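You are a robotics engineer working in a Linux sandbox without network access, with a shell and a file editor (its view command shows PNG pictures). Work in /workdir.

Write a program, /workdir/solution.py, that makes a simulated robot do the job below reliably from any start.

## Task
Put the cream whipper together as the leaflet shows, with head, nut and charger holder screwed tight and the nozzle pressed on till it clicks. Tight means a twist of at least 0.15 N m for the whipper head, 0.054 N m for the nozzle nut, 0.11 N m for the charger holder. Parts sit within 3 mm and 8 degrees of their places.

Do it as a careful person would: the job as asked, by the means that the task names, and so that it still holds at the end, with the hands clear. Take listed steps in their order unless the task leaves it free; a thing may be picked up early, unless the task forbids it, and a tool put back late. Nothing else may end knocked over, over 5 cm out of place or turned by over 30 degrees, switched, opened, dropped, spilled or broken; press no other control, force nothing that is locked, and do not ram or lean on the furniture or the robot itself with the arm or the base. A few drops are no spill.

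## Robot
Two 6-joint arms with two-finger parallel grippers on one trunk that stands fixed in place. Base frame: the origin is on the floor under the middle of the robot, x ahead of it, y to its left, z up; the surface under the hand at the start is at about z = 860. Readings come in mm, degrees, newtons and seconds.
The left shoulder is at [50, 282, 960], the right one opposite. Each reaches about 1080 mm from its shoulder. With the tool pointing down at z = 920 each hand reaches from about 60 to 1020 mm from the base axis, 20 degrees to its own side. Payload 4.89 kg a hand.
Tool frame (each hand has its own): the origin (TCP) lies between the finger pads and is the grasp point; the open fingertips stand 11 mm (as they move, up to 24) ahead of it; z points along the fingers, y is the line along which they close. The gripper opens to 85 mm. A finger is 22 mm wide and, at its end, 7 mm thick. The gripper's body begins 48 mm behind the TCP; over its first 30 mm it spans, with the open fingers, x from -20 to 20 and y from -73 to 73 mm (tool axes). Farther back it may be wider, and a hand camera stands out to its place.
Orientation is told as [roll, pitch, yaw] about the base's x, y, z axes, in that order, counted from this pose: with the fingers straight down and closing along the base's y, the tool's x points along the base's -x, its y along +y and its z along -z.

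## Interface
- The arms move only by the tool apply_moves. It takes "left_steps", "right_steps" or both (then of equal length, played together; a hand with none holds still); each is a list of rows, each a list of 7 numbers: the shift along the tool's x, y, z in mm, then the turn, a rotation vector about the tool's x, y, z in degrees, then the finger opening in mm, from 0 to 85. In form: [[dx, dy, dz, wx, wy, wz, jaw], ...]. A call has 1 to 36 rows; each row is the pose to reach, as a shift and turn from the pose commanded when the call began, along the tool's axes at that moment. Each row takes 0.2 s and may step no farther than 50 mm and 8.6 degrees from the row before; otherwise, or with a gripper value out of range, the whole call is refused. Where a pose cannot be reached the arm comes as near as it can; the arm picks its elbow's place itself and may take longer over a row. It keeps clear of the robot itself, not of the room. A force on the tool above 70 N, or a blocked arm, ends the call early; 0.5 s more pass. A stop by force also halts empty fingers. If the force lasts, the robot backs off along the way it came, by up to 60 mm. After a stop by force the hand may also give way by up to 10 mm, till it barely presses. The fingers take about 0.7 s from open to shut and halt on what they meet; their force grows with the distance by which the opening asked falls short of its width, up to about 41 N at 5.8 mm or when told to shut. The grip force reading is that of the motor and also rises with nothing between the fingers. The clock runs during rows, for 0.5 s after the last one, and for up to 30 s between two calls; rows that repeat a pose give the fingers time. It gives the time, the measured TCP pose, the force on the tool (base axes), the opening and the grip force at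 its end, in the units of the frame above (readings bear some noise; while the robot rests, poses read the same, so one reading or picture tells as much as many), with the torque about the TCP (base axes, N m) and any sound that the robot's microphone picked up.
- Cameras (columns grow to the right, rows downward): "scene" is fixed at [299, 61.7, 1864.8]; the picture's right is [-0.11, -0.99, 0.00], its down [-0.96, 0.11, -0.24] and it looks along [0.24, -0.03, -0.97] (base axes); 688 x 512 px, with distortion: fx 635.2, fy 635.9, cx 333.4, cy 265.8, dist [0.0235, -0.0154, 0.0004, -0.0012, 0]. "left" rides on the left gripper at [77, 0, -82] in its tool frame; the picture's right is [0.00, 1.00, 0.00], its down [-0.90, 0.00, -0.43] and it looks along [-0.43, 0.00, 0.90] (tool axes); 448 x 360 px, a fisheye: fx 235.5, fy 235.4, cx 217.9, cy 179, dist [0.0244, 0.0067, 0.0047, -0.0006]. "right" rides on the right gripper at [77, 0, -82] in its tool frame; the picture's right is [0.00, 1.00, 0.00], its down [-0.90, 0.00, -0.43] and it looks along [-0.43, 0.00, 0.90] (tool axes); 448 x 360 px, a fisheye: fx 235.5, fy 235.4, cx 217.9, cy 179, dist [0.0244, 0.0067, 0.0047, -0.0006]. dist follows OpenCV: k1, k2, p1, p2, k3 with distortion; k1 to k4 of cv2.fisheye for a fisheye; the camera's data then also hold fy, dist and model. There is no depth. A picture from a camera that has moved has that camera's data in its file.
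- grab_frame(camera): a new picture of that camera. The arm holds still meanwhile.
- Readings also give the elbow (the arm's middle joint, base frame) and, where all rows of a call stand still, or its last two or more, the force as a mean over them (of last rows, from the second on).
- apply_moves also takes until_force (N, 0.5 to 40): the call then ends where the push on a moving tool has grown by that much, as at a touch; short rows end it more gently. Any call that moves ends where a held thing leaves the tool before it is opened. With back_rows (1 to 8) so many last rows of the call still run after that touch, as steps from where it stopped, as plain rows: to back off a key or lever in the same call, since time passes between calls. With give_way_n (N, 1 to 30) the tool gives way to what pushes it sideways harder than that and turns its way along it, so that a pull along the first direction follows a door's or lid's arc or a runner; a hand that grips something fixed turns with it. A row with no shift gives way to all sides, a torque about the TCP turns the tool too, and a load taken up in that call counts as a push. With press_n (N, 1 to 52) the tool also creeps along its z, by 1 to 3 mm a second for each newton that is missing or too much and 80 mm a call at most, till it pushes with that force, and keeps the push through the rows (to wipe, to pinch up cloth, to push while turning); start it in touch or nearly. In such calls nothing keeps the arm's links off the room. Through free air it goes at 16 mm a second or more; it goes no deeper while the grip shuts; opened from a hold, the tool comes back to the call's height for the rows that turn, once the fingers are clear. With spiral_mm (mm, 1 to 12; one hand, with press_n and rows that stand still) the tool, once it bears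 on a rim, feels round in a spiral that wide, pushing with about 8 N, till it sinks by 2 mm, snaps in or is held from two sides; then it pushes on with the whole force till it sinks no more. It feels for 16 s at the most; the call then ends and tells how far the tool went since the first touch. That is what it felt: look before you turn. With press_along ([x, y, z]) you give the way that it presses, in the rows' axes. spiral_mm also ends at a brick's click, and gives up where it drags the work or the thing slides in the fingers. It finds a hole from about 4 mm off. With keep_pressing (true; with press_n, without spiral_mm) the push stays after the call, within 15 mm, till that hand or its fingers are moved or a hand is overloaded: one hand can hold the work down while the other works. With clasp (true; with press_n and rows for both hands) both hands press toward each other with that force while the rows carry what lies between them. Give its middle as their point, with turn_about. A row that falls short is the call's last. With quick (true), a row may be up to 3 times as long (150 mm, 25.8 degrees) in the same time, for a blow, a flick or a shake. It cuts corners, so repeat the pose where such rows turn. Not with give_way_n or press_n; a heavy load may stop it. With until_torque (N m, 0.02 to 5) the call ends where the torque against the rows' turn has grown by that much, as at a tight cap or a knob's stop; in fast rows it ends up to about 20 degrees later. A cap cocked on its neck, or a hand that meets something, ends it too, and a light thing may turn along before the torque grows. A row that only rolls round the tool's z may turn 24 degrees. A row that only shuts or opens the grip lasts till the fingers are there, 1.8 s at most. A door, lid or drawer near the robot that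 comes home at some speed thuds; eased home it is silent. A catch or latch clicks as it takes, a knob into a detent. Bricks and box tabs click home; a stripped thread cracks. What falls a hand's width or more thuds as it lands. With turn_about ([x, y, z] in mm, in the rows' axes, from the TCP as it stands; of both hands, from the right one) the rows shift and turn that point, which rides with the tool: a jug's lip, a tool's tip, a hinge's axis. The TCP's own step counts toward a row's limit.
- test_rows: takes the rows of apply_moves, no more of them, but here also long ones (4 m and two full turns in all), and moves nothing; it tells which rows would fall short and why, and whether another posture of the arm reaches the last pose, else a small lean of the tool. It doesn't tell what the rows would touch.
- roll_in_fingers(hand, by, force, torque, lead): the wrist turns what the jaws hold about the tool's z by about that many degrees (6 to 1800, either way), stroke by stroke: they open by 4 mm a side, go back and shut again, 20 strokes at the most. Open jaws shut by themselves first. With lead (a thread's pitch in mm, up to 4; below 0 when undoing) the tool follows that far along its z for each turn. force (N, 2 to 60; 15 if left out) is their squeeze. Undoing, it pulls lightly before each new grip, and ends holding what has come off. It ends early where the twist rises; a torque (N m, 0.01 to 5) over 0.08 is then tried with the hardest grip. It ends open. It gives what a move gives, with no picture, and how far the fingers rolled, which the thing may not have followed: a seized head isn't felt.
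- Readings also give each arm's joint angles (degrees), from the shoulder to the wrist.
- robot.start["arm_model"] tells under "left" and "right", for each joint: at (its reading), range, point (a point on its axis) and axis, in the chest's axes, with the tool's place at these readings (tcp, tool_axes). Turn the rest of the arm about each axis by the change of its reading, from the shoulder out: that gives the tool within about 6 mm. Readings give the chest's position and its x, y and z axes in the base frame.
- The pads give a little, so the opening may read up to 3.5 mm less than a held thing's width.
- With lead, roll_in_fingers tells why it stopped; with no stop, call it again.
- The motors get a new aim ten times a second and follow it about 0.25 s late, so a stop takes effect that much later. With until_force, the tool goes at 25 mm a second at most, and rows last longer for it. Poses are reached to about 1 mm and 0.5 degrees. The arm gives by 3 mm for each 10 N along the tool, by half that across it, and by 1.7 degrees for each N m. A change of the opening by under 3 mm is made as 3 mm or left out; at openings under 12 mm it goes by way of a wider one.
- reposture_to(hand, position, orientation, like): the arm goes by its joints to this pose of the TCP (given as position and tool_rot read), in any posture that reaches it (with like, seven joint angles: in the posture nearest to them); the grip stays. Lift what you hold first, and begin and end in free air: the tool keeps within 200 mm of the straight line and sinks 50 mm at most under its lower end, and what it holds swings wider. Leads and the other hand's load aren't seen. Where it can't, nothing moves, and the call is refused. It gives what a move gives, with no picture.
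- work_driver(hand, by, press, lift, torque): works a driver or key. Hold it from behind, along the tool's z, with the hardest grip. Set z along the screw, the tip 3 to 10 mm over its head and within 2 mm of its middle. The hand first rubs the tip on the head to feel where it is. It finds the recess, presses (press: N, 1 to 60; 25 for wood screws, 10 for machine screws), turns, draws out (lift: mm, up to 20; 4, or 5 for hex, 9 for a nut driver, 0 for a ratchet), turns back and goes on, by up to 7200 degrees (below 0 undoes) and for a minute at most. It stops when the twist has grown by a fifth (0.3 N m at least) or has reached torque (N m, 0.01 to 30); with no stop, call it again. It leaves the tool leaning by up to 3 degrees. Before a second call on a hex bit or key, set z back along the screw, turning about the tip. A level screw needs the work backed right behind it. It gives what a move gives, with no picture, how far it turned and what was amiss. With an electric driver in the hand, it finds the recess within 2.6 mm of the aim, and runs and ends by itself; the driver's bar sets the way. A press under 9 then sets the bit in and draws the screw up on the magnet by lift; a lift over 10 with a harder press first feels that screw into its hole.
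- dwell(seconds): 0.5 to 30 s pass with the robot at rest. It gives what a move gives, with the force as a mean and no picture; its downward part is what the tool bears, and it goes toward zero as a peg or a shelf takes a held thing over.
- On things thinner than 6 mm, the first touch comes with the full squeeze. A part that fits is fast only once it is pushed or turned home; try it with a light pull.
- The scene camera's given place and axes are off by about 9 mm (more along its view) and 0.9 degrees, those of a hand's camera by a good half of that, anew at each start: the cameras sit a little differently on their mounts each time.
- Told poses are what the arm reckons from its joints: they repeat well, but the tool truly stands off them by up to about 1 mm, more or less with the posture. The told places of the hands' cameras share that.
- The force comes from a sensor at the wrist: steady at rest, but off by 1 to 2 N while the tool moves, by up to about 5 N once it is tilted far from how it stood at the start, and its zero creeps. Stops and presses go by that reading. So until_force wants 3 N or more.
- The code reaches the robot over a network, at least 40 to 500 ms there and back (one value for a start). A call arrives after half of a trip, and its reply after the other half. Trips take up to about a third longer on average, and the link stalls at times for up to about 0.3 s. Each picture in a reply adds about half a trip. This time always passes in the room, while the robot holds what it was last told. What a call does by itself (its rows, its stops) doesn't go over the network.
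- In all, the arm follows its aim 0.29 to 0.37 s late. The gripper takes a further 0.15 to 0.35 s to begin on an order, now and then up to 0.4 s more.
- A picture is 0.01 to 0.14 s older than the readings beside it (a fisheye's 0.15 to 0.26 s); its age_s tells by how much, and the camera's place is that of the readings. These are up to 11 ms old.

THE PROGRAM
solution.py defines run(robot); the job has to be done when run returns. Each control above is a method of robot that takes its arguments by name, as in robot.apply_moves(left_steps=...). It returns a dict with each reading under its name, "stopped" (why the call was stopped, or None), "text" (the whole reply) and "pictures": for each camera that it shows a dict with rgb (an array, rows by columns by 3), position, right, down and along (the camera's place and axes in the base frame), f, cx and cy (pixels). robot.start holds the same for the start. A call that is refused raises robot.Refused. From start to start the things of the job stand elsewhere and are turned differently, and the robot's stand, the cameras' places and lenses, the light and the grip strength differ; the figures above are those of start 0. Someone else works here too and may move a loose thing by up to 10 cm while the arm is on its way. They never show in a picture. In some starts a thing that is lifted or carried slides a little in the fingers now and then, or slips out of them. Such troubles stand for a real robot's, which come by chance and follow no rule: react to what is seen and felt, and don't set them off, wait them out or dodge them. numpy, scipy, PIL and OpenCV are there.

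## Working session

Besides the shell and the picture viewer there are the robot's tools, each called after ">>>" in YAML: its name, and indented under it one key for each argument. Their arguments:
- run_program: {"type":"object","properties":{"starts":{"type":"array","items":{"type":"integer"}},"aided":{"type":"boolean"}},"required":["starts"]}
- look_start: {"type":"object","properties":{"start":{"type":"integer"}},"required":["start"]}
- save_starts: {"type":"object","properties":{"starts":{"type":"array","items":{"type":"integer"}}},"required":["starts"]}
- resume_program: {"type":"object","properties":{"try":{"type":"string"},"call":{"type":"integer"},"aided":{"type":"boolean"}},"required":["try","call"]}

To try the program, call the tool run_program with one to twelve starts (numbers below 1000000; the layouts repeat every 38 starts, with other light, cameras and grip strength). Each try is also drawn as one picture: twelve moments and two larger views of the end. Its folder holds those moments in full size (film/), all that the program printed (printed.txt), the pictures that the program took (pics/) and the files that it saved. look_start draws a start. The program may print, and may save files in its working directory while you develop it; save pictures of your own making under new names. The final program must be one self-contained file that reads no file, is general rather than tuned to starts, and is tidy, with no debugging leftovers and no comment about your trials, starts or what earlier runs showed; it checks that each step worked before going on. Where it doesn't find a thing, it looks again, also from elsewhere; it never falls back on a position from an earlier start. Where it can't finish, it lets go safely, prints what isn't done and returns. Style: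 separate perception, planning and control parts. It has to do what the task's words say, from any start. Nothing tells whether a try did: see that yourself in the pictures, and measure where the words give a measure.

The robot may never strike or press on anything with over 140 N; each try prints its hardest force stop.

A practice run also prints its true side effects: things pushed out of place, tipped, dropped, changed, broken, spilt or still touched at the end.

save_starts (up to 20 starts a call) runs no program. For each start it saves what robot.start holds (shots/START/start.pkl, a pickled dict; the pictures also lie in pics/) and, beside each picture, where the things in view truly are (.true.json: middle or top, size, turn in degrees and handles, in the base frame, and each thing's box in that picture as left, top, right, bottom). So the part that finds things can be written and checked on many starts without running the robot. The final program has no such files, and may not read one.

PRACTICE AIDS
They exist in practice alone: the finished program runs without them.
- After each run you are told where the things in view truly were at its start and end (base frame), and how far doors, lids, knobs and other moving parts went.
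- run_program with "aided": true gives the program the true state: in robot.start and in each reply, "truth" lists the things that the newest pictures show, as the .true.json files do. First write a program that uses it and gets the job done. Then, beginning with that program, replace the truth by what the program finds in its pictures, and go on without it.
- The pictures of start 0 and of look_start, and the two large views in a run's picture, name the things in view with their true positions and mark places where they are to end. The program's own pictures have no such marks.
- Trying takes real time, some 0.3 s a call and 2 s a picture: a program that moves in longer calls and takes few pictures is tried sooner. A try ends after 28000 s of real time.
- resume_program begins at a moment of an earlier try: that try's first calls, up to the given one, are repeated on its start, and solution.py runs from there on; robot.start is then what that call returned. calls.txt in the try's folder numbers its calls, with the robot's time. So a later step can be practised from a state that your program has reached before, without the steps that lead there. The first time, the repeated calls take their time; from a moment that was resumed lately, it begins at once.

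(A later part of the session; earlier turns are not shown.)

```bash
cd /workdir && ls && wc -l src/*.py && cat src/a_shapes.py
```

```text
dev
pics
runs
shots
solution.py
src
start0
   470 src/a_shapes.py
   154 src/b_view.py
   325 src/c_find.py
    65 src/d_kin.py
   511 src/e_plan.py
   139 src/f_arm.py
   548 src/g_job.py
  2212 total
"""Puts the cream whipper together: tube, gasket, head, nut, nozzle, charger, holder.

Lengths are in mm, angles in degrees, forces in N, torques in N m.
"""
import contextlib
import copy
import itertools
from collections import namedtuple

import cv2
import numpy as np
from scipy.optimize import least_squares
from scipy.spatial import KDTree
from scipy.spatial.distance import cdist
from scipy.spatial.transform import Rotation


class Setback(Exception):
    """A step did not work out; it may be tried again."""


class Lost(Setback):
    """A thing is not where it was; the table has to be looked over again."""


class Blocked(Setback):
    """An arm did not get where it was sent."""


class Cornered(Setback):
    """There is no room for a hand at a part."""


class Impasse(Exception):
    """The job can't be finished."""


# ======================================================================================
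# Geometry
# ======================================================================================

X, Y, Z = np.eye(3)
TOOL_DOWN = np.diag([-1.0, 1.0, -1.0])


def unit(v):
    v = np.asarray(v, float)
    return v / (np.linalg.norm(v, axis=-1, keepdims=True) + 1e-12)


def turn(vector):
    """Rotation matrix of a rotation vector in degrees."""
    return cv2.Rodrigues(np.radians(np.asarray(vector, float)))[0]


def turn_vector(matrix):
    return Rotation.from_matrix(matrix).as_rotvec(degrees=True)


def heading(angle):
    return np.array([np.cos(np.radians(angle)), np.sin(np.radians(angle)), 0.0])


def bearing(v):
    return float(np.degrees(np.arctan2(v[1], v[0])))


def wrap(angle, period=360.0):
    return (angle + period / 2) % period - period / 2


def flat_distance(a, b):
    return float(np.hypot(a[0] - b[0], a[1] - b[1]))


class Pose:
    """A rigid placement: position p and axes R (as columns)."""

    def __init__(self, p=(0, 0, 0), R=np.eye(3)):
        self.p, self.R = np.array(p, float), np.array(R, float)

    def __matmul__(self, other):
        return Pose(self.p + self.R @ other.p, self.R @ other.R)

    def inverse(self):
        return Pose(-self.R.T @ self.p, self.R.T)

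    def to_world(self, points):
        return np.asarray(points, float) @ self.R.T + self.p

    def to_local(self, points):
        return (np.asarray(points, float) - self.p) @ self.R

    def shifted(self, step):
        return Pose(self.p + step, self.R)

    def at_height(self, z):
        return Pose([self.p[0], self.p[1], z], self.R)

    def turned(self, vector, pivot):
        R = turn(vector)
        return Pose(pivot + R @ (self.p - pivot), R @ self.R)

    def spun(self, angle):
        """Turned about its own z."""
        return Pose(self.p, self.R @ turn(Z * angle))

    @property
    def axis(self):
        return self.R[:, 2]

    @property
    def yaw(self):
        return bearing(self.R[:, 0])


def upright(p, yaw=0.0):
    return Pose(p, turn(Z * yaw))


def along(p, axis):
    """Pose at p whose z is the given axis."""
    z = unit(axis)
    y = unit(np.cross(z, Z if abs(z[2]) < 0.9 else X))
    return Pose(p, np.column_stack([np.cross(y, z), y, z]))


def tool_pose(p, yaw=0.0, lean=0.0):
    """Fingers down, camera looking toward yaw; lean swings the fingers that way too."""
    return Pose(p, turn(Z * yaw) @ turn(-Y * lean) @ TOOL_DOWN)


# ======================================================================================
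# The parts, as solids of revolution
# ======================================================================================

class Lathe:
    """Outline (radius, height[, shows as a line]) run anticlockwise, spun about its z."""

    CELL, SKIN = 0.2, 2

    def __init__(self, outline, place=Pose()):
        self.outline, self.place = outline, place
        self.corners = np.array([c[:2] for c in outline], float)
        self.lined = np.array([len(c) > 2 for c in outline])
        self.sides = np.roll(self.corners, -1, axis=0) - self.corners
        self.normals = unit(self.sides[:, ::-1] * [1, -1])
        self.radius, self.top = self.corners.max(axis=0)
        mask = np.zeros((int(self.top / self.CELL) + 4, int(self.radius / self.CELL) + 4), np.uint8)
        cv2.fillPoly(mask, [np.round(self.corners / self.CELL + [0, 1]).astype(np.int32)], 1)
        self.solid = cv2.erode(mask, np.ones((2 * self.SKIN + 1,) * 2, np.uint8)) > 0

    def skin(self, gap=4.0):
        """Points spread over the surface."""
        rings = [corner + side * share for corner, side in zip(self.corners, self.sides)
                 for share in np.arange(0, 1, gap / (np.linalg.norm(side) + 1e-6))]
        return self.place.to_world([r * heading(angle) + Z * z for r, z in rings
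                                    for angle in np.linspace(0, 360, int(2 * np.pi * r / gap) + 2)[1:]])

    def blocks(self, points, eye):
        """Which of the points this solid hides from the eye (all in its own frame)."""
        middle = Z * self.top / 2
        reach = np.hypot(self.radius, self.top / 2)
        way = unit(eye - points)
        nearest = ((middle - points) * way).sum(axis=1)
        miss = np.linalg.norm(points + way * nearest[:, None] - middle, axis=1)
        near = (miss < reach) & (nearest > -reach) & (nearest < np.linalg.norm(eye - points, axis=1))
        hidden = np.zeros(len(points), bool)
        if near.any():
            steps = np.maximum(nearest[near] - reach, 0.7)[:, None] + reach * 2 * np.linspace(0, 1, 48) ** 1.6
            q = points[near, None] + way[near, None] * steps[..., None]
            row = np.clip(q[..., 2] / self.CELL + 1.5, 0, self.solid.shape[0] - 1).astype(int)
            col = np.minimum(np.hypot(q[..., 0], q[..., 1]) / self.CELL + 0.5, self.solid.shape[1] - 1)
            hidden[near] = self.solid[row, col.astype(int)].any(axis=1)
        return hidden

    def edges(self, eye, gap):
        """Points and tangents of the contour and of the lined rims, as seen from the eye."""
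        points, tangents = [], []
        off, toward = np.hypot(eye[0], eye[1]) + 1e-6, np.arctan2(eye[1], eye[0])
        for i, (r, z) in enumerate(self.corners):
            if r <= 0:
                continue
            count = max(10, int(2 * np.pi * r / gap))
            a = toward + (np.arange(count) + 0.5) * 2 * np.pi / count
            sight = np.column_stack([off * np.cos(a - toward) - r, np.full(count, eye[2] - z)])
            before, after = sight @ self.normals[i - 1] > 0, sight @ self.normals[i] > 0
            a = a[(before | after) if self.lined[i] else (before != after)]
            points.append(np.column_stack([r * np.cos(a), r * np.sin(a), np.full(len(a), z)]))
            tangents.append(np.column_stack([-np.sin(a), np.cos(a), 0 * a]))
            dr, dz = self.sides[i]
            cosine = (r + dr / dz * (eye[2] - z)) / off if dz > 0.9 else 1.0
            if abs(cosine) < 1:
                count = max(1, int(round(np.hypot(dr, dz) / gap)))
                share = (np.arange(count)[:, None] + 0.5) / count
                for a in toward + np.arccos(cosine) * np.array([1, -1]):
                    out = np.array([np.cos(a), np.sin(a), 0.0])
                    points.append(out * r + Z * z + share * (out * dr + Z * dz))
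                    tangents.append(np.tile(unit(out * dr + Z * dz), (count, 1)))
        return np.vstack(points), np.vstack(tangents)


def zone(inner, outer, low, high):
    """Points spread through a ring-shaped space."""
    k = np.arange(40) + 0.5
    r = np.sqrt(inner ** 2 + (outer ** 2 - inner ** 2) * k / 40)
    return np.column_stack([r * np.cos(2.4 * k), r * np.sin(2.4 * k), low + (high - low) * (0.755 * k % 1)])


class Shape:
    """A part: lathes in one frame, with its foot at the origin and z up as it is fitted.

    Its colour shows on its face while it stands, else on its flank; recline is the slope of its axis when it lies.
    """

    def __init__(self, name, colour, face, lathes, lines=(), flank=None, recline=0.0):
        self.name, self.colour, self.lathes, self.lines, self.recline = name, colour, lathes, lines, recline
        self.face, self.flank = zone(*face), zone(*flank or face)
        self.radius, self.height = lathes[0].radius, lathes[0].top
        self.skin = np.vstack([lathe.skin() for lathe in lathes])

    def hides(self, points, eye):
        hidden = np.zeros(len(points), bool)
        for lathe in self.lathes:
            hidden |= lathe.blocks(lathe.place.to_local(points), lathe.place.to_local(eye))
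        return hidden

    def edges(self, eye, gap):
        found = [(lathe.place, *lathe.edges(lathe.place.to_local(eye), gap)) for lathe in self.lathes]
        for start, end in self.lines:
            steps = np.arange(2 * gap, np.linalg.norm(end - start), 4 * gap)
            found.append((along(start, end - start), np.outer(steps, Z), np.tile(Z, (len(steps), 1))))
        points = np.vstack([place.to_world(p) for place, p, _ in found])
        tangents = np.vstack([t @ place.R.T for place, _, t in found])
        seen = ~self.hides(points, eye)
        return points[seen], tangents[seen]


def rod(start, end, radius):
    span = np.subtract(end, start)
    length = np.linalg.norm(span)
    return Lathe([(0, 0), (radius, 0), (radius, length), (0, length)], along(start, span))


LINE = True
HEAD_DECK = 30.0
INLET = np.array([14.0, 0.0, HEAD_DECK])
STEM = np.array([-16.0, 0.0, HEAD_DECK])
LEVER = [(0, 14.2, 29.2), (0, 20.2, 39.5), (0, 33.4, 38.7), (0, 42.4, 13.4)]

BOTTLE = Shape("bottle", "black", (0, 14, 135, 135), [Lathe(
    [(0, 0), (31, 0), (31, 107), (21, 120), (21.9, 122), (21.9, 135, LINE), (15.8, 135, LINE), (15.8, 3), (0, 3)])])
MOUTH = Shape("mouth", "black", (0, 14, 0, 0), [Lathe([(15.8, 0), (21.9, 0), (21.9, 0.2), (15.8, 0.2)])])
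TUBE = Shape("tube", "white", (15, 20, 44, 44), [Lathe(
    [(11.3, 0, LINE), (14.2, 0), (14.2, 42.3), (21.6, 42.3), (21.6, 43.5, LINE), (14.2, 43.5), (14.2, 52, LINE),
     (11.3, 52, LINE)])], flank=(0, 11, 4, 40), recline=9.9)
GASKET = Shape("gasket", "red", (17.5, 20.5, 3, 3), [Lathe([(15.9, 0), (21.8, 0), (21.8, 3.9), (15.9, 3.9)])])
HEAD = Shape("head", "steel", (0, 26, HEAD_DECK, HEAD_DECK), [
    Lathe([(24, 0), (28.8, 0), (28.8, 28.6), (27.9, 30.2, LINE), (0, 30.2), (0, 22), (24, 22)]),
    Lathe([(5.9, 0), (10.4, 0), (10.4, 10.4, LINE), (5.9, 10.4, LINE)], Pose(INLET)),
    Lathe([(0, 0), (3.3, 0), (3.3, 12.4), (0, 12.4)], Pose(STEM)),
    *[rod(a, b, 3.1) for a, b in zip(LEVER, LEVER[1:])]], flank=(0, 24, 0, 14))
NUT = Shape("nut", "small steel", (0, 6, 2, 15), [Lathe(
    [(4.2, 0, LINE), (9.3, 0, LINE), (9.3, 15.5, LINE), (4.3, 15.5), (4.3, 24.5, LINE), (0, 24.5), (0, 13),
     (4.2, 13)])])
NOZZLE = Shape("nozzle", "small white", (3, 7, 2, 26), [Lathe(
    [(4.8, 0, LINE), (8, 0), (8, 11.2, LINE), (8.6, 13.2), (8.6, 24), (7.2, 29.4), (3.8, 37.5), (0, 37.5), (0, 12),
     (4.8, 12)])], flank=(0, 6, 2, 29))
CHARGER = Shape("charger", "gold", (0, 7, 20, 58), [Lathe(
    [(0, 0), (3.9, 0), (3.9, 11), (8.7, 20.5), (8.7, 55.5), (7.5, 60.7), (4.4, 63.8), (0, 65.3)])])
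HOLDER = Shape("holder", "black", (0, 12, 3, 71), [Lathe(
    [(10.05, 0, LINE), (14.25, 0, LINE), (14.25, 67.6, LINE), (11.7, 73.8), (0, 75), (0, 70), (10.05, 70)])])

PARTS = {shape.name: shape for shape in (BOTTLE, GASKET, TUBE, HEAD, HOLDER, CHARGER, NOZZLE, NUT)}
ROLLING = ("nut", "nozzle", "holder", "charger", "tube", "head")
FLAT_TOPPED = ("tube", "head", "holder")

# Where a part belongs: its foot in the frame of another part; and how far above that it first
# bears on the other, lands when it misses the hole, and begins to overlap with anything.
Seat = namedtuple("Seat", "base foot touch rim entry")
SEATS = {"tube": Seat("bottle", Z * 93, 0, 42, 42),
         "gasket": Seat("bottle", Z * 136.6, 0, 8.5, 9),
         "head": Seat("bottle", Z * 125, 7.5, 15.5, 20),
         "nut": Seat("head", STEM, 8, 11, 12.4),
         "nozzle": Seat("head", STEM + Z * 16, 7.3, 9, 9),
         "charger": Seat("head", INLET, 0, 10.4, 10.4),
         "holder": Seat("head", INLET, 5.7, 10.4, 65.3)}
LAID_IN = ("tube", "gasket", "charger")
COVERED_BY = {"head": ("tube", "gasket"), "nozzle": ("nut",), "holder": ("charger",)}

# How a standing part is taken: the fingertips' height over its foot, the width in the jaws,
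# their opening before and after, how far that width may be off, and how far off its axis they close.
Grip = namedtuple("Grip", "height width opening slack off_centre", defaults=[2.5, 0])
GRIPS = {"tube": Grip(44.6, 28.3, 52),
         "gasket": Grip(0.7, 9.4, 20, 4.8, 16.8),
         "head": Grip(8, 58, 72),
         "nut": Grip(5.5, 18.3, 29, 1.5),
         "nozzle": Grip(10, 16.3, 29),
         "charger": Grip(34, 17.7, 29),
         "holder": Grip(55, 28, 40)}

# How a part is screwed: pitch; the push while it runs down; the twist that tells it is snug,
# the twist aimed at and the least that will do; the fingertips' least height over its seat;
# and the lift that clears its neighbours when the hand turns back.
Thread = namedtuple("Thread", "pitch press snug tight enough lowest lift")
THREADS = {"head": Thread(3, 12, 0.11, 0.33, 0.22, 8, 42),
           "nut": Thread(1, 5, 0.07, 0.115, 0.08, 11.5, 6),
           "holder": Thread(2, 10, 0.11, 0.19, 0.145, 57, 3)}

TABLE_TOP, BOARD_TOP = 860.0, 872.0
BOARD_HALF = np.array([135.0, 440.0])
BOARD_CORNERS = np.array([[1, 1, 0], [-1, 1, 0], [-1, -1, 0], [1, -1, 0]]) * [*BOARD_HALF, 0]
POST_AT, RING_AT = np.array([-50.0, 220.0, 0.0]), np.array([42.0, -125.0, 0.0])
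POST = Shape("post", "wood", (0, 18, 18, 18), [Lathe([(0, 0), (19, 0), (19, 18), (0, 18)])])
RING = Shape("ring", "wood", (5, 14, 11, 11), [Lathe([(4.3, 0), (15.3, 0), (15.3, 10.6, LINE), (4.3, 10.6, LINE)])])
BOARD = Shape("board", "wood", (0, 100, 0, 0), [Lathe(RING.lathes[0].outline, Pose(RING_AT))],
              list(zip(BOARD_CORNERS, np.roll(BOARD_CORNERS, 1, axis=0))))


class Thing:
    """A part and where it is."""

    def __init__(self, shape, pose):
        self.shape, self.pose = shape, pose

    @property
    def middle(self):
        return self.pose.p + self.pose.axis * self.shape.height / 2

    @property
    def standing(self):
        return self.pose.axis[2] > 0.9

    @property
    def upside_down(self):
        return self.pose.axis[2] < -0.9

    @property
    def face(self):
        return self.pose.to_world(self.shape.face if self.standing else self.shape.flank)

    @property
    def has_heading(self):
        return self.shape.name == "head" or not (self.standing or self.upside_down)

    def hides(self, points, eye):
        return self.shape.hides(self.pose.to_local(points), self.pose.to_local(eye))

    def shifted(self, step):
        return Thing(self.shape, self.pose.shifted(step))

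    def spun(self, angle):
        return Thing(self.shape, self.pose.spun(angle))

    def seen_from(self, frame):
        return Thing(self.shape, frame.inverse() @ self.pose)

    def carried_by(self, frame):
        return Thing(self.shape, frame @ self.pose)

    @property
    def skin(self):
        return self.pose.to_world(self.shape.skin)

    @property
    def top(self):
        return self.skin[:, 2].max()

    @property
    def bottom(self):
        rise = self.pose.axis[2]
        return self.pose.p[2] + (self.shape.lathes[0].corners @ [-np.sqrt(max(0, 1 - rise ** 2)), rise]).min()


def grip_on(load):
    """How a part, given in the tool's frame, lies in the jaws: across them, or from end to end."""
    name, length = load.shape.name, load.shape.height
    return Grip(0, length, min(85, length + 14)) if name in ROLLING and abs(load.pose.axis[1]) > 0.9 else GRIPS[name]


def joined(base, parts):
    """One shape for a thing and the parts that sit on it."""
    shape = copy.copy(base.shape)
    shape.lathes = shape.lathes + [Lathe(lathe.outline, part.seen_from(base.pose).pose @ lathe.place)
                                   for part in parts for lathe in part.shape.lathes]
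    return shape


def lying(shape, p, azimuth):
    """A part on its side on the floor point p, with its top toward the azimuth."""
    axis = unit(heading(azimuth) + Z * np.tan(np.radians(shape.recline)))
    thing = Thing(shape, along(-axis * shape.height / 2, axis))
    return thing.shifted(p - Z * thing.bottom)


def backdrop():
    """Points, in the board's frame, on the leaflet and on a fence before the other things on the table."""
    span, rise = np.arange(-500, 501, 12.0), np.arange(0, 265, 12.0)
    leaflet = [(138 + 0.7 * z, y, z) for y in span if abs(y) < 225 for z in rise]
    behind = [(150 + max(0, k - 84), y, min(k, 84)) for y in span if abs(y) > 210 for k in rise]
    beside = [(x, side * (480 + max(0, k - 84)), min(k, 84)) for x in span if abs(x) < 170 for k in rise[:14]
              for side in (1, -1)]
    return np.array(leaflet + behind + beside)


class Scene:
    """What is known of the table: the board, where each part is, and which parts are fitted."""

    def __init__(self, board):
        self.board, self.parts, self.fitted = board, {}, ["bottle"]
        trunk = [(155, y, z) for y in range(-480, 481, 20) for z in range(860, 1001, 20)]
        self.surroundings = np.vstack([board.to_world(backdrop()), trunk])
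        self.fixtures = [Thing(POST, board @ Pose(POST_AT)), Thing(RING, board @ Pose(RING_AT))]
        self.steadying_arm, self.false_leads = [], []

    @property
    def landmark(self):
        """The part by which the whipper is best located at this stage."""
        return next(self.parts[name] for name in ("head", "gasket", "tube", "bottle") if name in self.fitted)

    @property
    def on_landmark(self):
        return [self.parts[name] for name in self.fitted[self.fitted.index(self.landmark.shape.name) + 1:]]

    @property
    def top(self):
        return max([BOARD_TOP + BOTTLE.height] + [thing.top for thing in self.parts.values()])

    def others(self, *names):
        return [thing for thing in [*self.parts.values(), *self.fixtures] if thing.shape.name not in names]

    def obstacles(self, *names):
        return np.vstack([self.surroundings, *self.steadying_arm, *(thing.skin for thing in self.others(*names))])

    def leeway(self, p):
        """How far inside the board's edge a point is."""
        return (BOARD_HALF - np.abs(self.board.to_local(p)[:2])).min()

    def floors(self, p):
        """The heights at which a thing near this point may rest."""
        return [BOARD_TOP] * int(self.leeway(p) > -12) + [TABLE_TOP] * int(self.leeway(p) < 4)

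    def home(self, name):
        """A part as it stands when it is fitted."""
        return Thing(PARTS[name], self.parts[SEATS[name].base].pose @ Pose(SEATS[name].foot))

    def seat(self, name, gap=0.0):
        """Enters a part as being on the whipper, upright, that far above its seat."""
        home = self.home(name)
        self.parts[name] = Thing(home.shape, upright(home.pose.p + Z * gap, self.parts.get(name, home).pose.yaw))
        if name not in self.fitted:
            self.fitted.append(name)

    def remove(self, name):
        if name in self.fitted:
            self.fitted.remove(name)
        return self.parts.pop(name)

    def move_whipper(self, landmark):
        """Takes all fitted parts along to where the landmark is now seen."""
        old = self.landmark.pose
        motion = upright([*landmark.pose.p[:2], old.p[2]], landmark.pose.yaw) @ old.inverse()
        for name in self.fitted:
            self.parts[name] = self.parts[name].carried_by(motion)

    def with_whipper_shifted(self, step):
        scene = copy.copy(self)
        scene.parts = dict(self.parts)
        scene.move_whipper(self.landmark.shifted(step))
        return scene
```

```bash
cd /workdir && cat src/g_job.py
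```

```text
class Cell:
    """Both arms at the table: gets them about and keeps the scene up to date by looking."""

    STATIONS = (330, 200, 65)

    def __init__(self, robot):
        self.link = Link(robot)
        self.arms = [Arm(self.link, "left"), Arm(self.link, "right")]
        self.scene, self.steadying = None, None

    def park(self, arm):
        place = parking(arm)
        if np.linalg.norm(arm.aim.p - place.p) > 20:
            arm.move(*([place] if self.scene is None else route(arm, self.scene, place)))

    def go(self, arm, goal):
        for other in self.arms:
            if other is not arm and self.steadying is None:
                self.park(other)
        arm.move(*route(arm, self.scene, goal), stride=45 if arm.load is None else 28)

    def other(self, arm):
        return self.arms[arm is self.arms[0]]

    def carry(self, arm, goal):
        """Brings a held part low across the board, then up and over the whipper."""
        for pose in (plan_ascent(arm, self.scene, goal), goal):
            if pose is not None:
                self.go(arm, pose)

    def preshape(self, arm, opening):
        """Sets the empty jaws, higher up if they would meet something here."""
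        if abs(arm.opening - opening) > 2:
            pose = headroom(arm, self.scene, opening)
            if pose.p[2] > arm.aim.p[2]:
                arm.move(pose)
            arm.set_jaw(opening)

    def steady(self, plan):
        """Holds the bottle from the side."""
        arm = plan.arm
        self.preshape(arm, 85)
        self.go(arm, plan.release)
        self.steadying, self.scene.steadying_arm = plan, [arm_skin(arm, plan.grasp, 2 * BOTTLE.radius)]
        if arm.feel(plan.release, plan.grasp.p - plan.release.p, force=8, pace=5):
            raise Setback("the fingers met something on the way to the bottle")
        if abs(arm.set_jaw(0) - 2 * BOTTLE.radius) > 4:
            raise Setback("the jaws did not close on the bottle")

    def release_bottle(self):
        plan = self.steadying
        if plan is not None:
            with contextlib.suppress(Setback):
                self.park(self.other(plan.arm))
            self.steadying, self.scene.steadying_arm = None, []
            plan.arm.set_jaw(85)
            plan.arm.move(plan.release, stride=15)

    def make_room(self, name):
        """Lifts the whipper just off the board and sets it a little aside, so that a hand gets at a part."""
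        plan, step = plan_clearing(self.arms, self.scene, name)
        self.steady(plan)
        arm, raised = plan.arm, plan.grasp.shifted(Z * 5)
        with contextlib.suppress(Blocked):
            arm.move(raised, raised.shifted(step), stride=3)
        arm.feel(arm.aim, -Z * (arm.aim.p[2] - plan.grasp.p[2]))
        step = (arm.pose.p - plan.grasp.p) * [1, 1, 0]
        self.scene.move_whipper(self.scene.landmark.shifted(step))
        self.steadying = plan.shifted(step)
        self.release_bottle()

    def views_from(self, arm, poses):
        views = []
        for pose in poses:
            self.go(arm, pose)
            views.append(arm.view())
        return views

    def find_table(self):
        """Finds the board from where the hands are, else from other places high above the table."""
        for x, y in [(None, None), (480, 260), (380, 300), (600, 220)]:
            if x is not None:
                for arm in self.arms:
                    arm.move(tool_pose([x, arm.side * y, 1210]))
            board = find_board([arm.view() for arm in self.arms])
            if board is not None:
                self.scene = Scene(board)
                return
        raise Impasse("the board with the gasket on its post is not to be seen")

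    def sweep(self, arm, across=-25):
        """Views of the arm's own half of the board."""
        board, height = self.scene.board, self.scene.top + 65 - BOARD_TOP
        poses = [tool_pose(board.to_world([across, arm.side * y, height]), board.yaw) for y in self.STATIONS]
        return self.views_from(arm, [pose for pose in poses if arm.reaches(pose)])

    def set_up(self):
        """Finds the bottle, learns how both cameras sit, and finds the parts."""
        scene = self.scene
        for across in (-25, 15, -60):
            views = {arm: self.sweep(arm, across) for arm in self.arms}
            score, scene.parts["bottle"] = best_of(find_bottle(views[arm], scene) for arm in self.arms)
            if score > SEEN and all(self.learn_mount(arm, views[arm]) for arm in self.arms[::-1]):
                break
        else:
            raise Impasse("the bottle is not to be seen")
        every_view = [view for arm in self.arms for view in views[arm]]
        self.update(every_view)
        for arm in self.arms:
            arm.mount = adjust_mount(views[arm], arm.mount, scene)
        scene.fixtures = find_fixtures(every_view, scene)

    def learn_mount(self, arm, views):
        """Calibrates a camera over a round mark and adds the views taken for it; False if the bottle isn't there."""
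        mark, poses = plan_calibration(arm, round_marks(self.scene))
        close = self.views_from(arm, poses)
        mount, mark, share = calibrate(close, mark)
        if share < 0.55:
            return mark.shape is not MOUTH
        if mark.shape is MOUTH:
            self.scene.parts["bottle"] = Thing(BOTTLE, mark.pose.at_height(BOARD_TOP))
        arm.mount = mount
        views += close
        for view in views:
            view.set_mount(mount)
        return True

    def update(self, views):
        """Brings the scene in line with views of the whole board; returns how well each loose part shows."""
        scene, scores = self.scene, {}
        score, landmark = find_whipper(views, scene)
        if score > SEEN:
            scene.move_whipper(landmark)
        known = scene.fixtures + [scene.parts[name] for name in scene.fitted]
        for name, shape in PARTS.items():
            if name not in scene.fitted:
                scores[name], thing = search(views, attitudes(shape), scene, known)
                scene.parts.pop(name, None)
                if scores[name] > SEEN:
                    scene.parts[name] = thing
                    known.append(thing)
        return scores

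    def survey(self, across):
        return self.update([view for arm in self.arms for view in self.sweep(arm, across)])

    def look_at_part(self, arm, name):
        """Measures a loose part close up."""
        scene, thing = self.scene, self.scene.parts[name]
        views = self.views_from(arm, viewpoints(arm, scene, thing, 2 if thing.standing else 3))
        score, seen = identify(views, thing, scene)
        if score < SEEN:
            scene.false_leads.append(thing)
            raise Lost(f"the {name} is no longer where it was")
        scene.parts[name] = seen

    def look_at_whipper(self, arm):
        """Measures the whipper close up; returns the views."""
        scene = self.scene
        for _ in range(3):
            before = scene.landmark
            views = self.views_from(arm, viewpoints(arm, scene, before, 2))
            score, seen = find_whipper(views, scene)
            if score < SEEN:
                break
            scene.move_whipper(seen)
            if flat_distance(seen.pose.p, before.pose.p) < 12:
                return views
        raise Lost("the whipper is no longer where it was")

    def whipper_has_moved(self, arm, view):
        """Whether one view past the held part shows the whipper off its place."""
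        landmark, covers = self.scene.landmark, self.scene.on_landmark + [arm.load.carried_by(arm.pose)]
        if view.sees(landmark.face, covers).mean() < 0.4:
            return False
        score, seen = track([view], landmark, covers, 5)
        return score < SEEN or flat_distance(seen.pose.p, landmark.pose.p) > 2.5


class Job:
    """Fits the parts one by one, checks each, and tries again where a step goes wrong."""

    TRIES = 12
    MOST_SLIDE = 7.0

    def __init__(self, cell):
        self.cell, self.scene, self.arm = cell, cell.scene, cell.arms[0]
        self.on_seat, self.way_back = False, None

    def bring_in(self):
        """Takes parts that lie at the board's very edge further in, before a jolt rolls them off."""
        for name in at_the_edge(self.scene):
            try:
                self.handle(name)
            except Setback as setback:
                print(f"{name}: {setback}")
            self.free_hands()

    def fit(self, name, on_seat=False):
        self.on_seat, lost = on_seat, False
        for attempt in range(self.TRIES):
            try:
                if lost or not (self.on_seat or name in self.scene.parts):
                    doubtful = self.cell.survey((-60, -25, 15)[attempt % 3]).get(name, 0) < CLEARLY_SEEN
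                    self.on_seat = self.on_seat or (doubtful and attempt % 2 == 1)
                if not self.on_seat and name in self.scene.parts:
                    if attempt:
                        self.check_part_beneath()
                    self.fetch(name)
                    self.insert(name)
                    self.secure(name)
                elif name == "gasket" and (lost or on_seat):
                    self.square_up()
                self.finish(name)
                return
            except Setback as setback:
                print(f"{name}: {setback}")
                lost = isinstance(setback, Lost) or (attempt > 1 and not self.on_seat)
                self.free_hands()
        raise Impasse(f"the {name} could not be fitted")

    def check_part_beneath(self):
        """Sees to it that the part fitted last, if it only lies in its seat, has not been knocked out of it."""
        if self.scene.fitted[-1] in LAID_IN:
            self.fit(self.scene.fitted[-1], on_seat=True)
            self.on_seat = False

    def fetch(self, name):
        for _ in range(6):
            try:
                if self.handle(name):
                    return
            except Cornered:
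                self.cell.make_room(name)
        raise Setback(f"the {name} does not come to stand")

    def handle(self, name):
        """Takes a loose part; True if it is now held ready for its seat, False if it was set down again."""
        cell, plan = self.cell, plan_handling(self.cell.arms, self.scene, name)
        arm = self.arm = plan.arm
        cell.preshape(arm, 70)
        if plan.release is None:
            cell.look_at_whipper(arm)
        cell.look_at_part(arm, name)
        plan = plan_handling([arm], self.scene, name)
        try:
            self.hover(name, plan.grasp)
            self.check_still_there(name)
            self.take(name, plan.grasp)
        except Blocked:
            arm.missed_grasps = arm.missed_grasps[-2:] + [plan.grasp]
            raise
        self.way_back, arm.missed_grasps = plan.grasp, []
        self.withdraw(20)
        if plan.release is not None:
            self.set_down(plan.release)
        return plan.release is None

    def hover(self, name, grasp):
        """Brings the open fingers to just above a part."""
        thing = self.scene.parts[name]
        opening, top = grip_on(thing.seen_from(grasp)).opening, thing.top
        self.cell.preshape(self.arm, opening)
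        self.cell.go(self.arm, grasp.shifted(way_up(grasp) * (top + 14 - grasp.to_world(Z * fingertip(opening))[2])))

    def check_still_there(self, name):
        views, thing, others = [self.arm.view()], self.scene.parts[name], self.scene.others(name)
        score, seen = track(views, thing, others, 6)
        if score < FAINTLY_SEEN:
            raise Lost(f"the {name} is not under the fingers")
        if np.linalg.norm(seen.middle - thing.middle) > 3.5 and score > polish(views, thing, others)[0] + 0.12:
            self.scene.parts[name] = seen
            raise Setback(f"the {name} has shifted")

    def descend(self, grasp):
        arm, up = self.arm, way_up(grasp)
        drop = up * ((arm.aim.p - grasp.p) @ up)
        if arm.feel(grasp.shifted(drop), -drop, force=6, pace=4) or np.linalg.norm(arm.pose.p - grasp.p) > 4:
            arm.aim = arm.pose
            raise Blocked("the fingers did not get all the way down")

    def take(self, name, grasp):
        """Closes the jaws on a part from just above; returns the torque sensor's zero.

        The gasket is so flat that the fingertips first feel for what it lies on.
        """
        arm, grip, zero = self.arm, grip_on(self.scene.parts[name].seen_from(grasp)), self.arm.twist
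        self.descend(grasp)
        if name == "gasket":
            arm.feel(grasp, -Z * 4)
        zero = (zero + arm.twist) / 2
        if abs(arm.set_jaw(0) - grip.width) > grip.slack:
            raise Setback(f"the jaws did not close on the {name} as they should")
        load = self.scene.remove(name).seen_from(arm.pose)
        between_pads = load.pose.to_world(Z * load.pose.to_local(Z * 16)[2])
        arm.load = load.shifted(-Y * (between_pads[1] + grip.off_centre))
        return zero

    def let_go(self, opening=None):
        """Opens the jaws and enters the part in the scene where it was held."""
        arm, load = self.arm, self.arm.load
        self.scene.parts[load.shape.name], arm.load, self.way_back = load.carried_by(arm.pose), None, None
        arm.ease()
        arm.set_jaw(opening or grip_on(load).opening)

    def withdraw(self, height):
        arm = self.arm
        arm.follow([arm.aim.shifted(way_up(arm.aim) * height * share) for share in (0.1, 0.3, 0.6, 1)])

    def set_down(self, release):
        arm, name = self.arm, self.arm.load.shape.name
        self.cell.go(arm, release.shifted(Z * 20))
        arm.feel(release.shifted(Z * 12), -Z * 40)
        self.let_go()
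        self.withdraw(self.scene.parts[name].top - BOARD_TOP + 15)

    def insert(self, name):
        """Carries the held part to its seat and lowers it until it bears."""
        cell, arm, seat = self.cell, self.arm, SEATS[name]
        seated = plan_insertion(arm, self.scene)
        cell.carry(arm, seated.shifted(Z * (seat.entry + CARRY_GAP)))
        self.on_seat, view, as_taken = True, arm.view(), arm.load
        if name == "gasket":
            arm.load = find_held_ring(view, arm.load)
        moved = cell.whipper_has_moved(arm, view)
        if moved:
            cell.look_at_whipper(arm)
        if moved or arm.load is not as_taken:
            seated = plan_insertion(arm, self.scene)
            cell.go(arm, seated.shifted(Z * (seat.entry + CARRY_GAP)))
        if name == "gasket":
            arm.feel(seated.shifted(Z * (seat.entry + 8)), -Z * 8)
        else:
            self.find_hole(name, seated.shifted(Z * seat.touch))
        self.way_back = None

    def land(self, bearing_pose, rise):
        """Lowers the held part from that far above a pose; returns how much higher it came to bear."""
        arm, start = self.arm, bearing_pose.shifted(Z * rise)
        if arm.aim.p[2] < start.p[2]:
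            arm.follow([arm.aim.at_height(start.p[2]), start])
        if not arm.feel(start, -Z * (rise + 5)) or arm.pose.p[2] < bearing_pose.p[2] - 3:
            raise Setback(f"the {arm.load.shape.name} did not meet its seat")
        return arm.pose.p[2] - bearing_pose.p[2]

    def find_hole(self, name, bearing_pose):
        """Sets the held part on its seat.

        Where it lands too high it is on a rim or has slid in the fingers: landings close by tell which.
        """
        seat = SEATS[name]
        step = min(0.6 * (seat.rim - seat.touch), self.MOST_SLIDE)
        places = [bearing_pose] + [bearing_pose.shifted(radius * heading(angle))
                                   for radius, count in ((1.2, 6), (2.4, 9)) for angle in range(0, 360, 360 // count)]
        heights = []
        for place in places:
            heights.append(self.land(place, heights[-1] + 5.5 if heights else seat.entry - seat.touch + 9))
            if min(heights) < np.clip(max(heights) - step, step, self.MOST_SLIDE):
                break
        if min(heights) > self.MOST_SLIDE:
            raise Setback(f"the {name} does not go onto its seat")
        if min(heights) < heights[-1]:
            low = [place.p for place, height in zip(places, heights) if height < min(heights) + step / 2]
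            if self.land(Pose(np.mean(low, axis=0), bearing_pose.R), heights[-1] + 3) > min(heights) + step:
                raise Setback(f"the {name} does not go onto its seat")

    def secure(self, name):
        """Sends the held part home from where it bears on its seat, and lets it go."""
        if name in THREADS:
            self.run_down(name)
        else:
            if name == "nozzle":
                self.push_till_click((28, 36, 43))
            self.let_go(16 if name == "gasket" else None)
        self.withdraw(30)
        if name == "gasket":
            self.square_up()

    def run_down(self, name):
        """Screws the held part down, stroke by stroke, till it is snug.

        A thread beside the bottle's axis would swing the bottle about, so that is held once the thread has taken.
        """
        thread, home = THREADS[name], self.scene.home(name).pose.p
        gap = min(self.arm.load.carried_by(self.arm.pose).pose.p[2] - home[2], SEATS[name].touch)
        for count in itertools.count():
            arm, stroke = self.arm, self.arm.stroke(self.arm.angles)
            snug = arm.press(arm.rolled(stroke - 2, 12), self.push if count else thread.press, until_torque=thread.snug)
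            gap -= thread.pitch * (stroke - arm.stroke(arm.angles)) / 360
            self.let_go()
            self.scene.seat(name, max(gap, 0))
            self.withdraw(thread.lift)
            if snug or gap < -2:
                return
            if count or SEATS[name].base == "bottle":
                grasp = plan_regrip(arm, self.scene, name).grasp
                arm.roll_toward(grasp)
                self.take(name, grasp)
            else:
                self.withdraw(30)
                self.take_with_help(name, FULL_STROKE)

    @property
    def push(self):
        """The push on a part that is screwed; unless the bottle is held, that has to keep it from turning."""
        return 14 if self.cell.steadying is None else 5

    def take_with_help(self, name, stroke):
        """Grips a part on the whipper, with the other hand on the bottle if there is room; returns the twist's zero."""
        cell = self.cell
        plan = None if cell.steadying else plan_steadying(cell.arms, self.scene, name)
        if plan is not None:
            self.arm = cell.other(plan.arm)
            cell.steady(plan)
            cell.preshape(self.arm, 70)
            cell.look_at_whipper(self.arm)
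        grasp = plan_regrip(self.arm, self.scene, name, stroke).grasp
        self.hover(name, grasp)
        return self.take(name, grasp)

    def push_till_click(self, forces):
        for force in forces:
            self.arm.press([self.arm.aim] * 6, force)
            if "snap" in self.cell.link.readings["text"]:
                return

    def square_up(self):
        """Centres the gasket and the tube on the bottle's neck by two pinches across each other."""
        arm, width = self.arm, 2 * MOUTH.radius
        neck = self.scene.parts["bottle"].pose.p + Z * (BOTTLE.height - 6)
        first, second = plan_fingering(arm, self.scene, "gasket", neck, width, (0, -90))
        self.cell.preshape(arm, 70)
        self.cell.go(arm, first.shifted(Z * 28))
        self.descend(first)
        for pose in (first, second):
            arm.roll_toward(pose)
            arm.set_jaw(width - 3)
            arm.set_jaw(width + 14)
        self.withdraw(30)

    def touch_top(self, name):
        """Feels with shut fingertips how much too high a part sits on its seat; None if it isn't there."""
        arm, top = self.arm, self.scene.home(name).pose.p + Z * PARTS[name].height
        (pose,), rise = plan_fingering(arm, self.scene, name, top, 0), SEATS[name].entry + 5
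        self.cell.preshape(arm, 0)
        self.cell.go(arm, pose.shifted(Z * rise))
        return arm.pose.p[2] - pose.p[2] if arm.feel(pose.shifted(Z * rise), -Z * (rise + 5)) else None

    def inspect(self, name):
        """The part as it sits on the whipper, or None if it isn't there."""
        scene = self.scene
        scene.seat(name)
        self.cell.preshape(self.arm, 70)
        try:
            views = self.cell.look_at_whipper(self.arm)
        except Lost:
            if scene.landmark.shape.name == name:
                return None
            raise
        if name == "nut":
            high = self.touch_top(name)
            self.withdraw(20)
            return None if high is None else scene.parts[name].shifted(Z * high)
        return find_newest(views, scene)

    def finish(self, name):
        """Checks that a part sits as it should, and makes it tight if it is screwed."""
        self.on_seat = True
        scene, seen = self.scene, self.inspect(name)
        if seen is None:
            self.on_seat = False
            scene.remove(name)
            raise Lost(f"the {name} is not on the whipper")
        if np.linalg.norm(seen.middle - scene.home(name).middle) > 2.6 or seen.pose.axis[2] < np.cos(np.radians(6)):
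            scene.parts[name] = seen
            self.mend(name)
            raise Setback(f"the {name} did not sit right")
        if name in THREADS and not self.tighten(name):
            self.mend(name)
            raise Setback(f"the {name} did not come tight")

    def mend(self, name):
        """Works on a part that sits too high, askew or loose."""
        if name == "gasket":
            self.square_up()
        elif name == "nozzle":
            if self.touch_top(name) is not None:
                self.push_till_click((40, 52))
                self.arm.ease()
        elif name in THREADS:
            self.take_with_help(name, LAST_STROKE)
            back = self.arm.rolled(self.arm.stroke(self.arm.angles) - 330, 12)
            self.arm.press(back, self.push, until_torque=THREADS[name].tight)
            self.secure(name)
        else:
            grasp = plan_regrip(self.arm, self.scene, name, LAST_STROKE).grasp
            self.hover(name, grasp)
            self.take(name, grasp)
            self.withdraw(SEATS[name].entry + 10)
            self.insert(name)
            self.secure(name)

    def tighten(self, name):
        """Twists a snug part on in small steps; True if it came tight."""
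        thread, zero, twists = THREADS[name], self.take_with_help(name, LAST_STROKE), [0.0]
        while twists[-1] < thread.tight and len(twists) < LAST_STROKE / 2:
            self.arm.press(self.arm.rolled(2, 2), self.push)
            twists.append(self.arm.twist - zero)
        self.let_go()
        self.scene.seat(name)
        self.free_hands()
        return twists[-1] >= thread.tight or sorted(twists)[-4] >= thread.enough

    def free_hands(self):
        """Puts back what the hand holds, or leaves it on its seat, and draws the hands away."""
        arm = self.arm
        if arm.load is not None and self.way_back is not None:
            self.on_seat = False
            with contextlib.suppress(Setback):
                self.withdraw(SEATS[arm.load.shape.name].entry + 10)
                self.set_down(self.way_back)
        with contextlib.suppress(Setback):
            if arm.load is not None:
                arm.feel(arm.aim, Z * (TABLE_TOP - arm.load.carried_by(arm.aim).bottom), pace=2)
                self.let_go()
            elif arm.jaw < arm.opening - 2:
                arm.set_jaw(arm.opening + 12)
            self.withdraw(45)
            self.cell.release_bottle()


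def run(robot):
    cell, to_do = Cell(robot), list(SEATS)
    try:
        cell.find_table()
        cell.set_up()
        job = Job(cell)
        job.bring_in()
        while to_do:
            job.fit(to_do[0])
            to_do.pop(0)
        print("The whipper is put together.")
    except (Setback, Impasse) as reason:
        print(f"Stopped: {reason}. Not fitted: {', '.join(to_do)}.")
    for arm in cell.arms:
        with contextlib.suppress(Setback):
            cell.park(arm)
```

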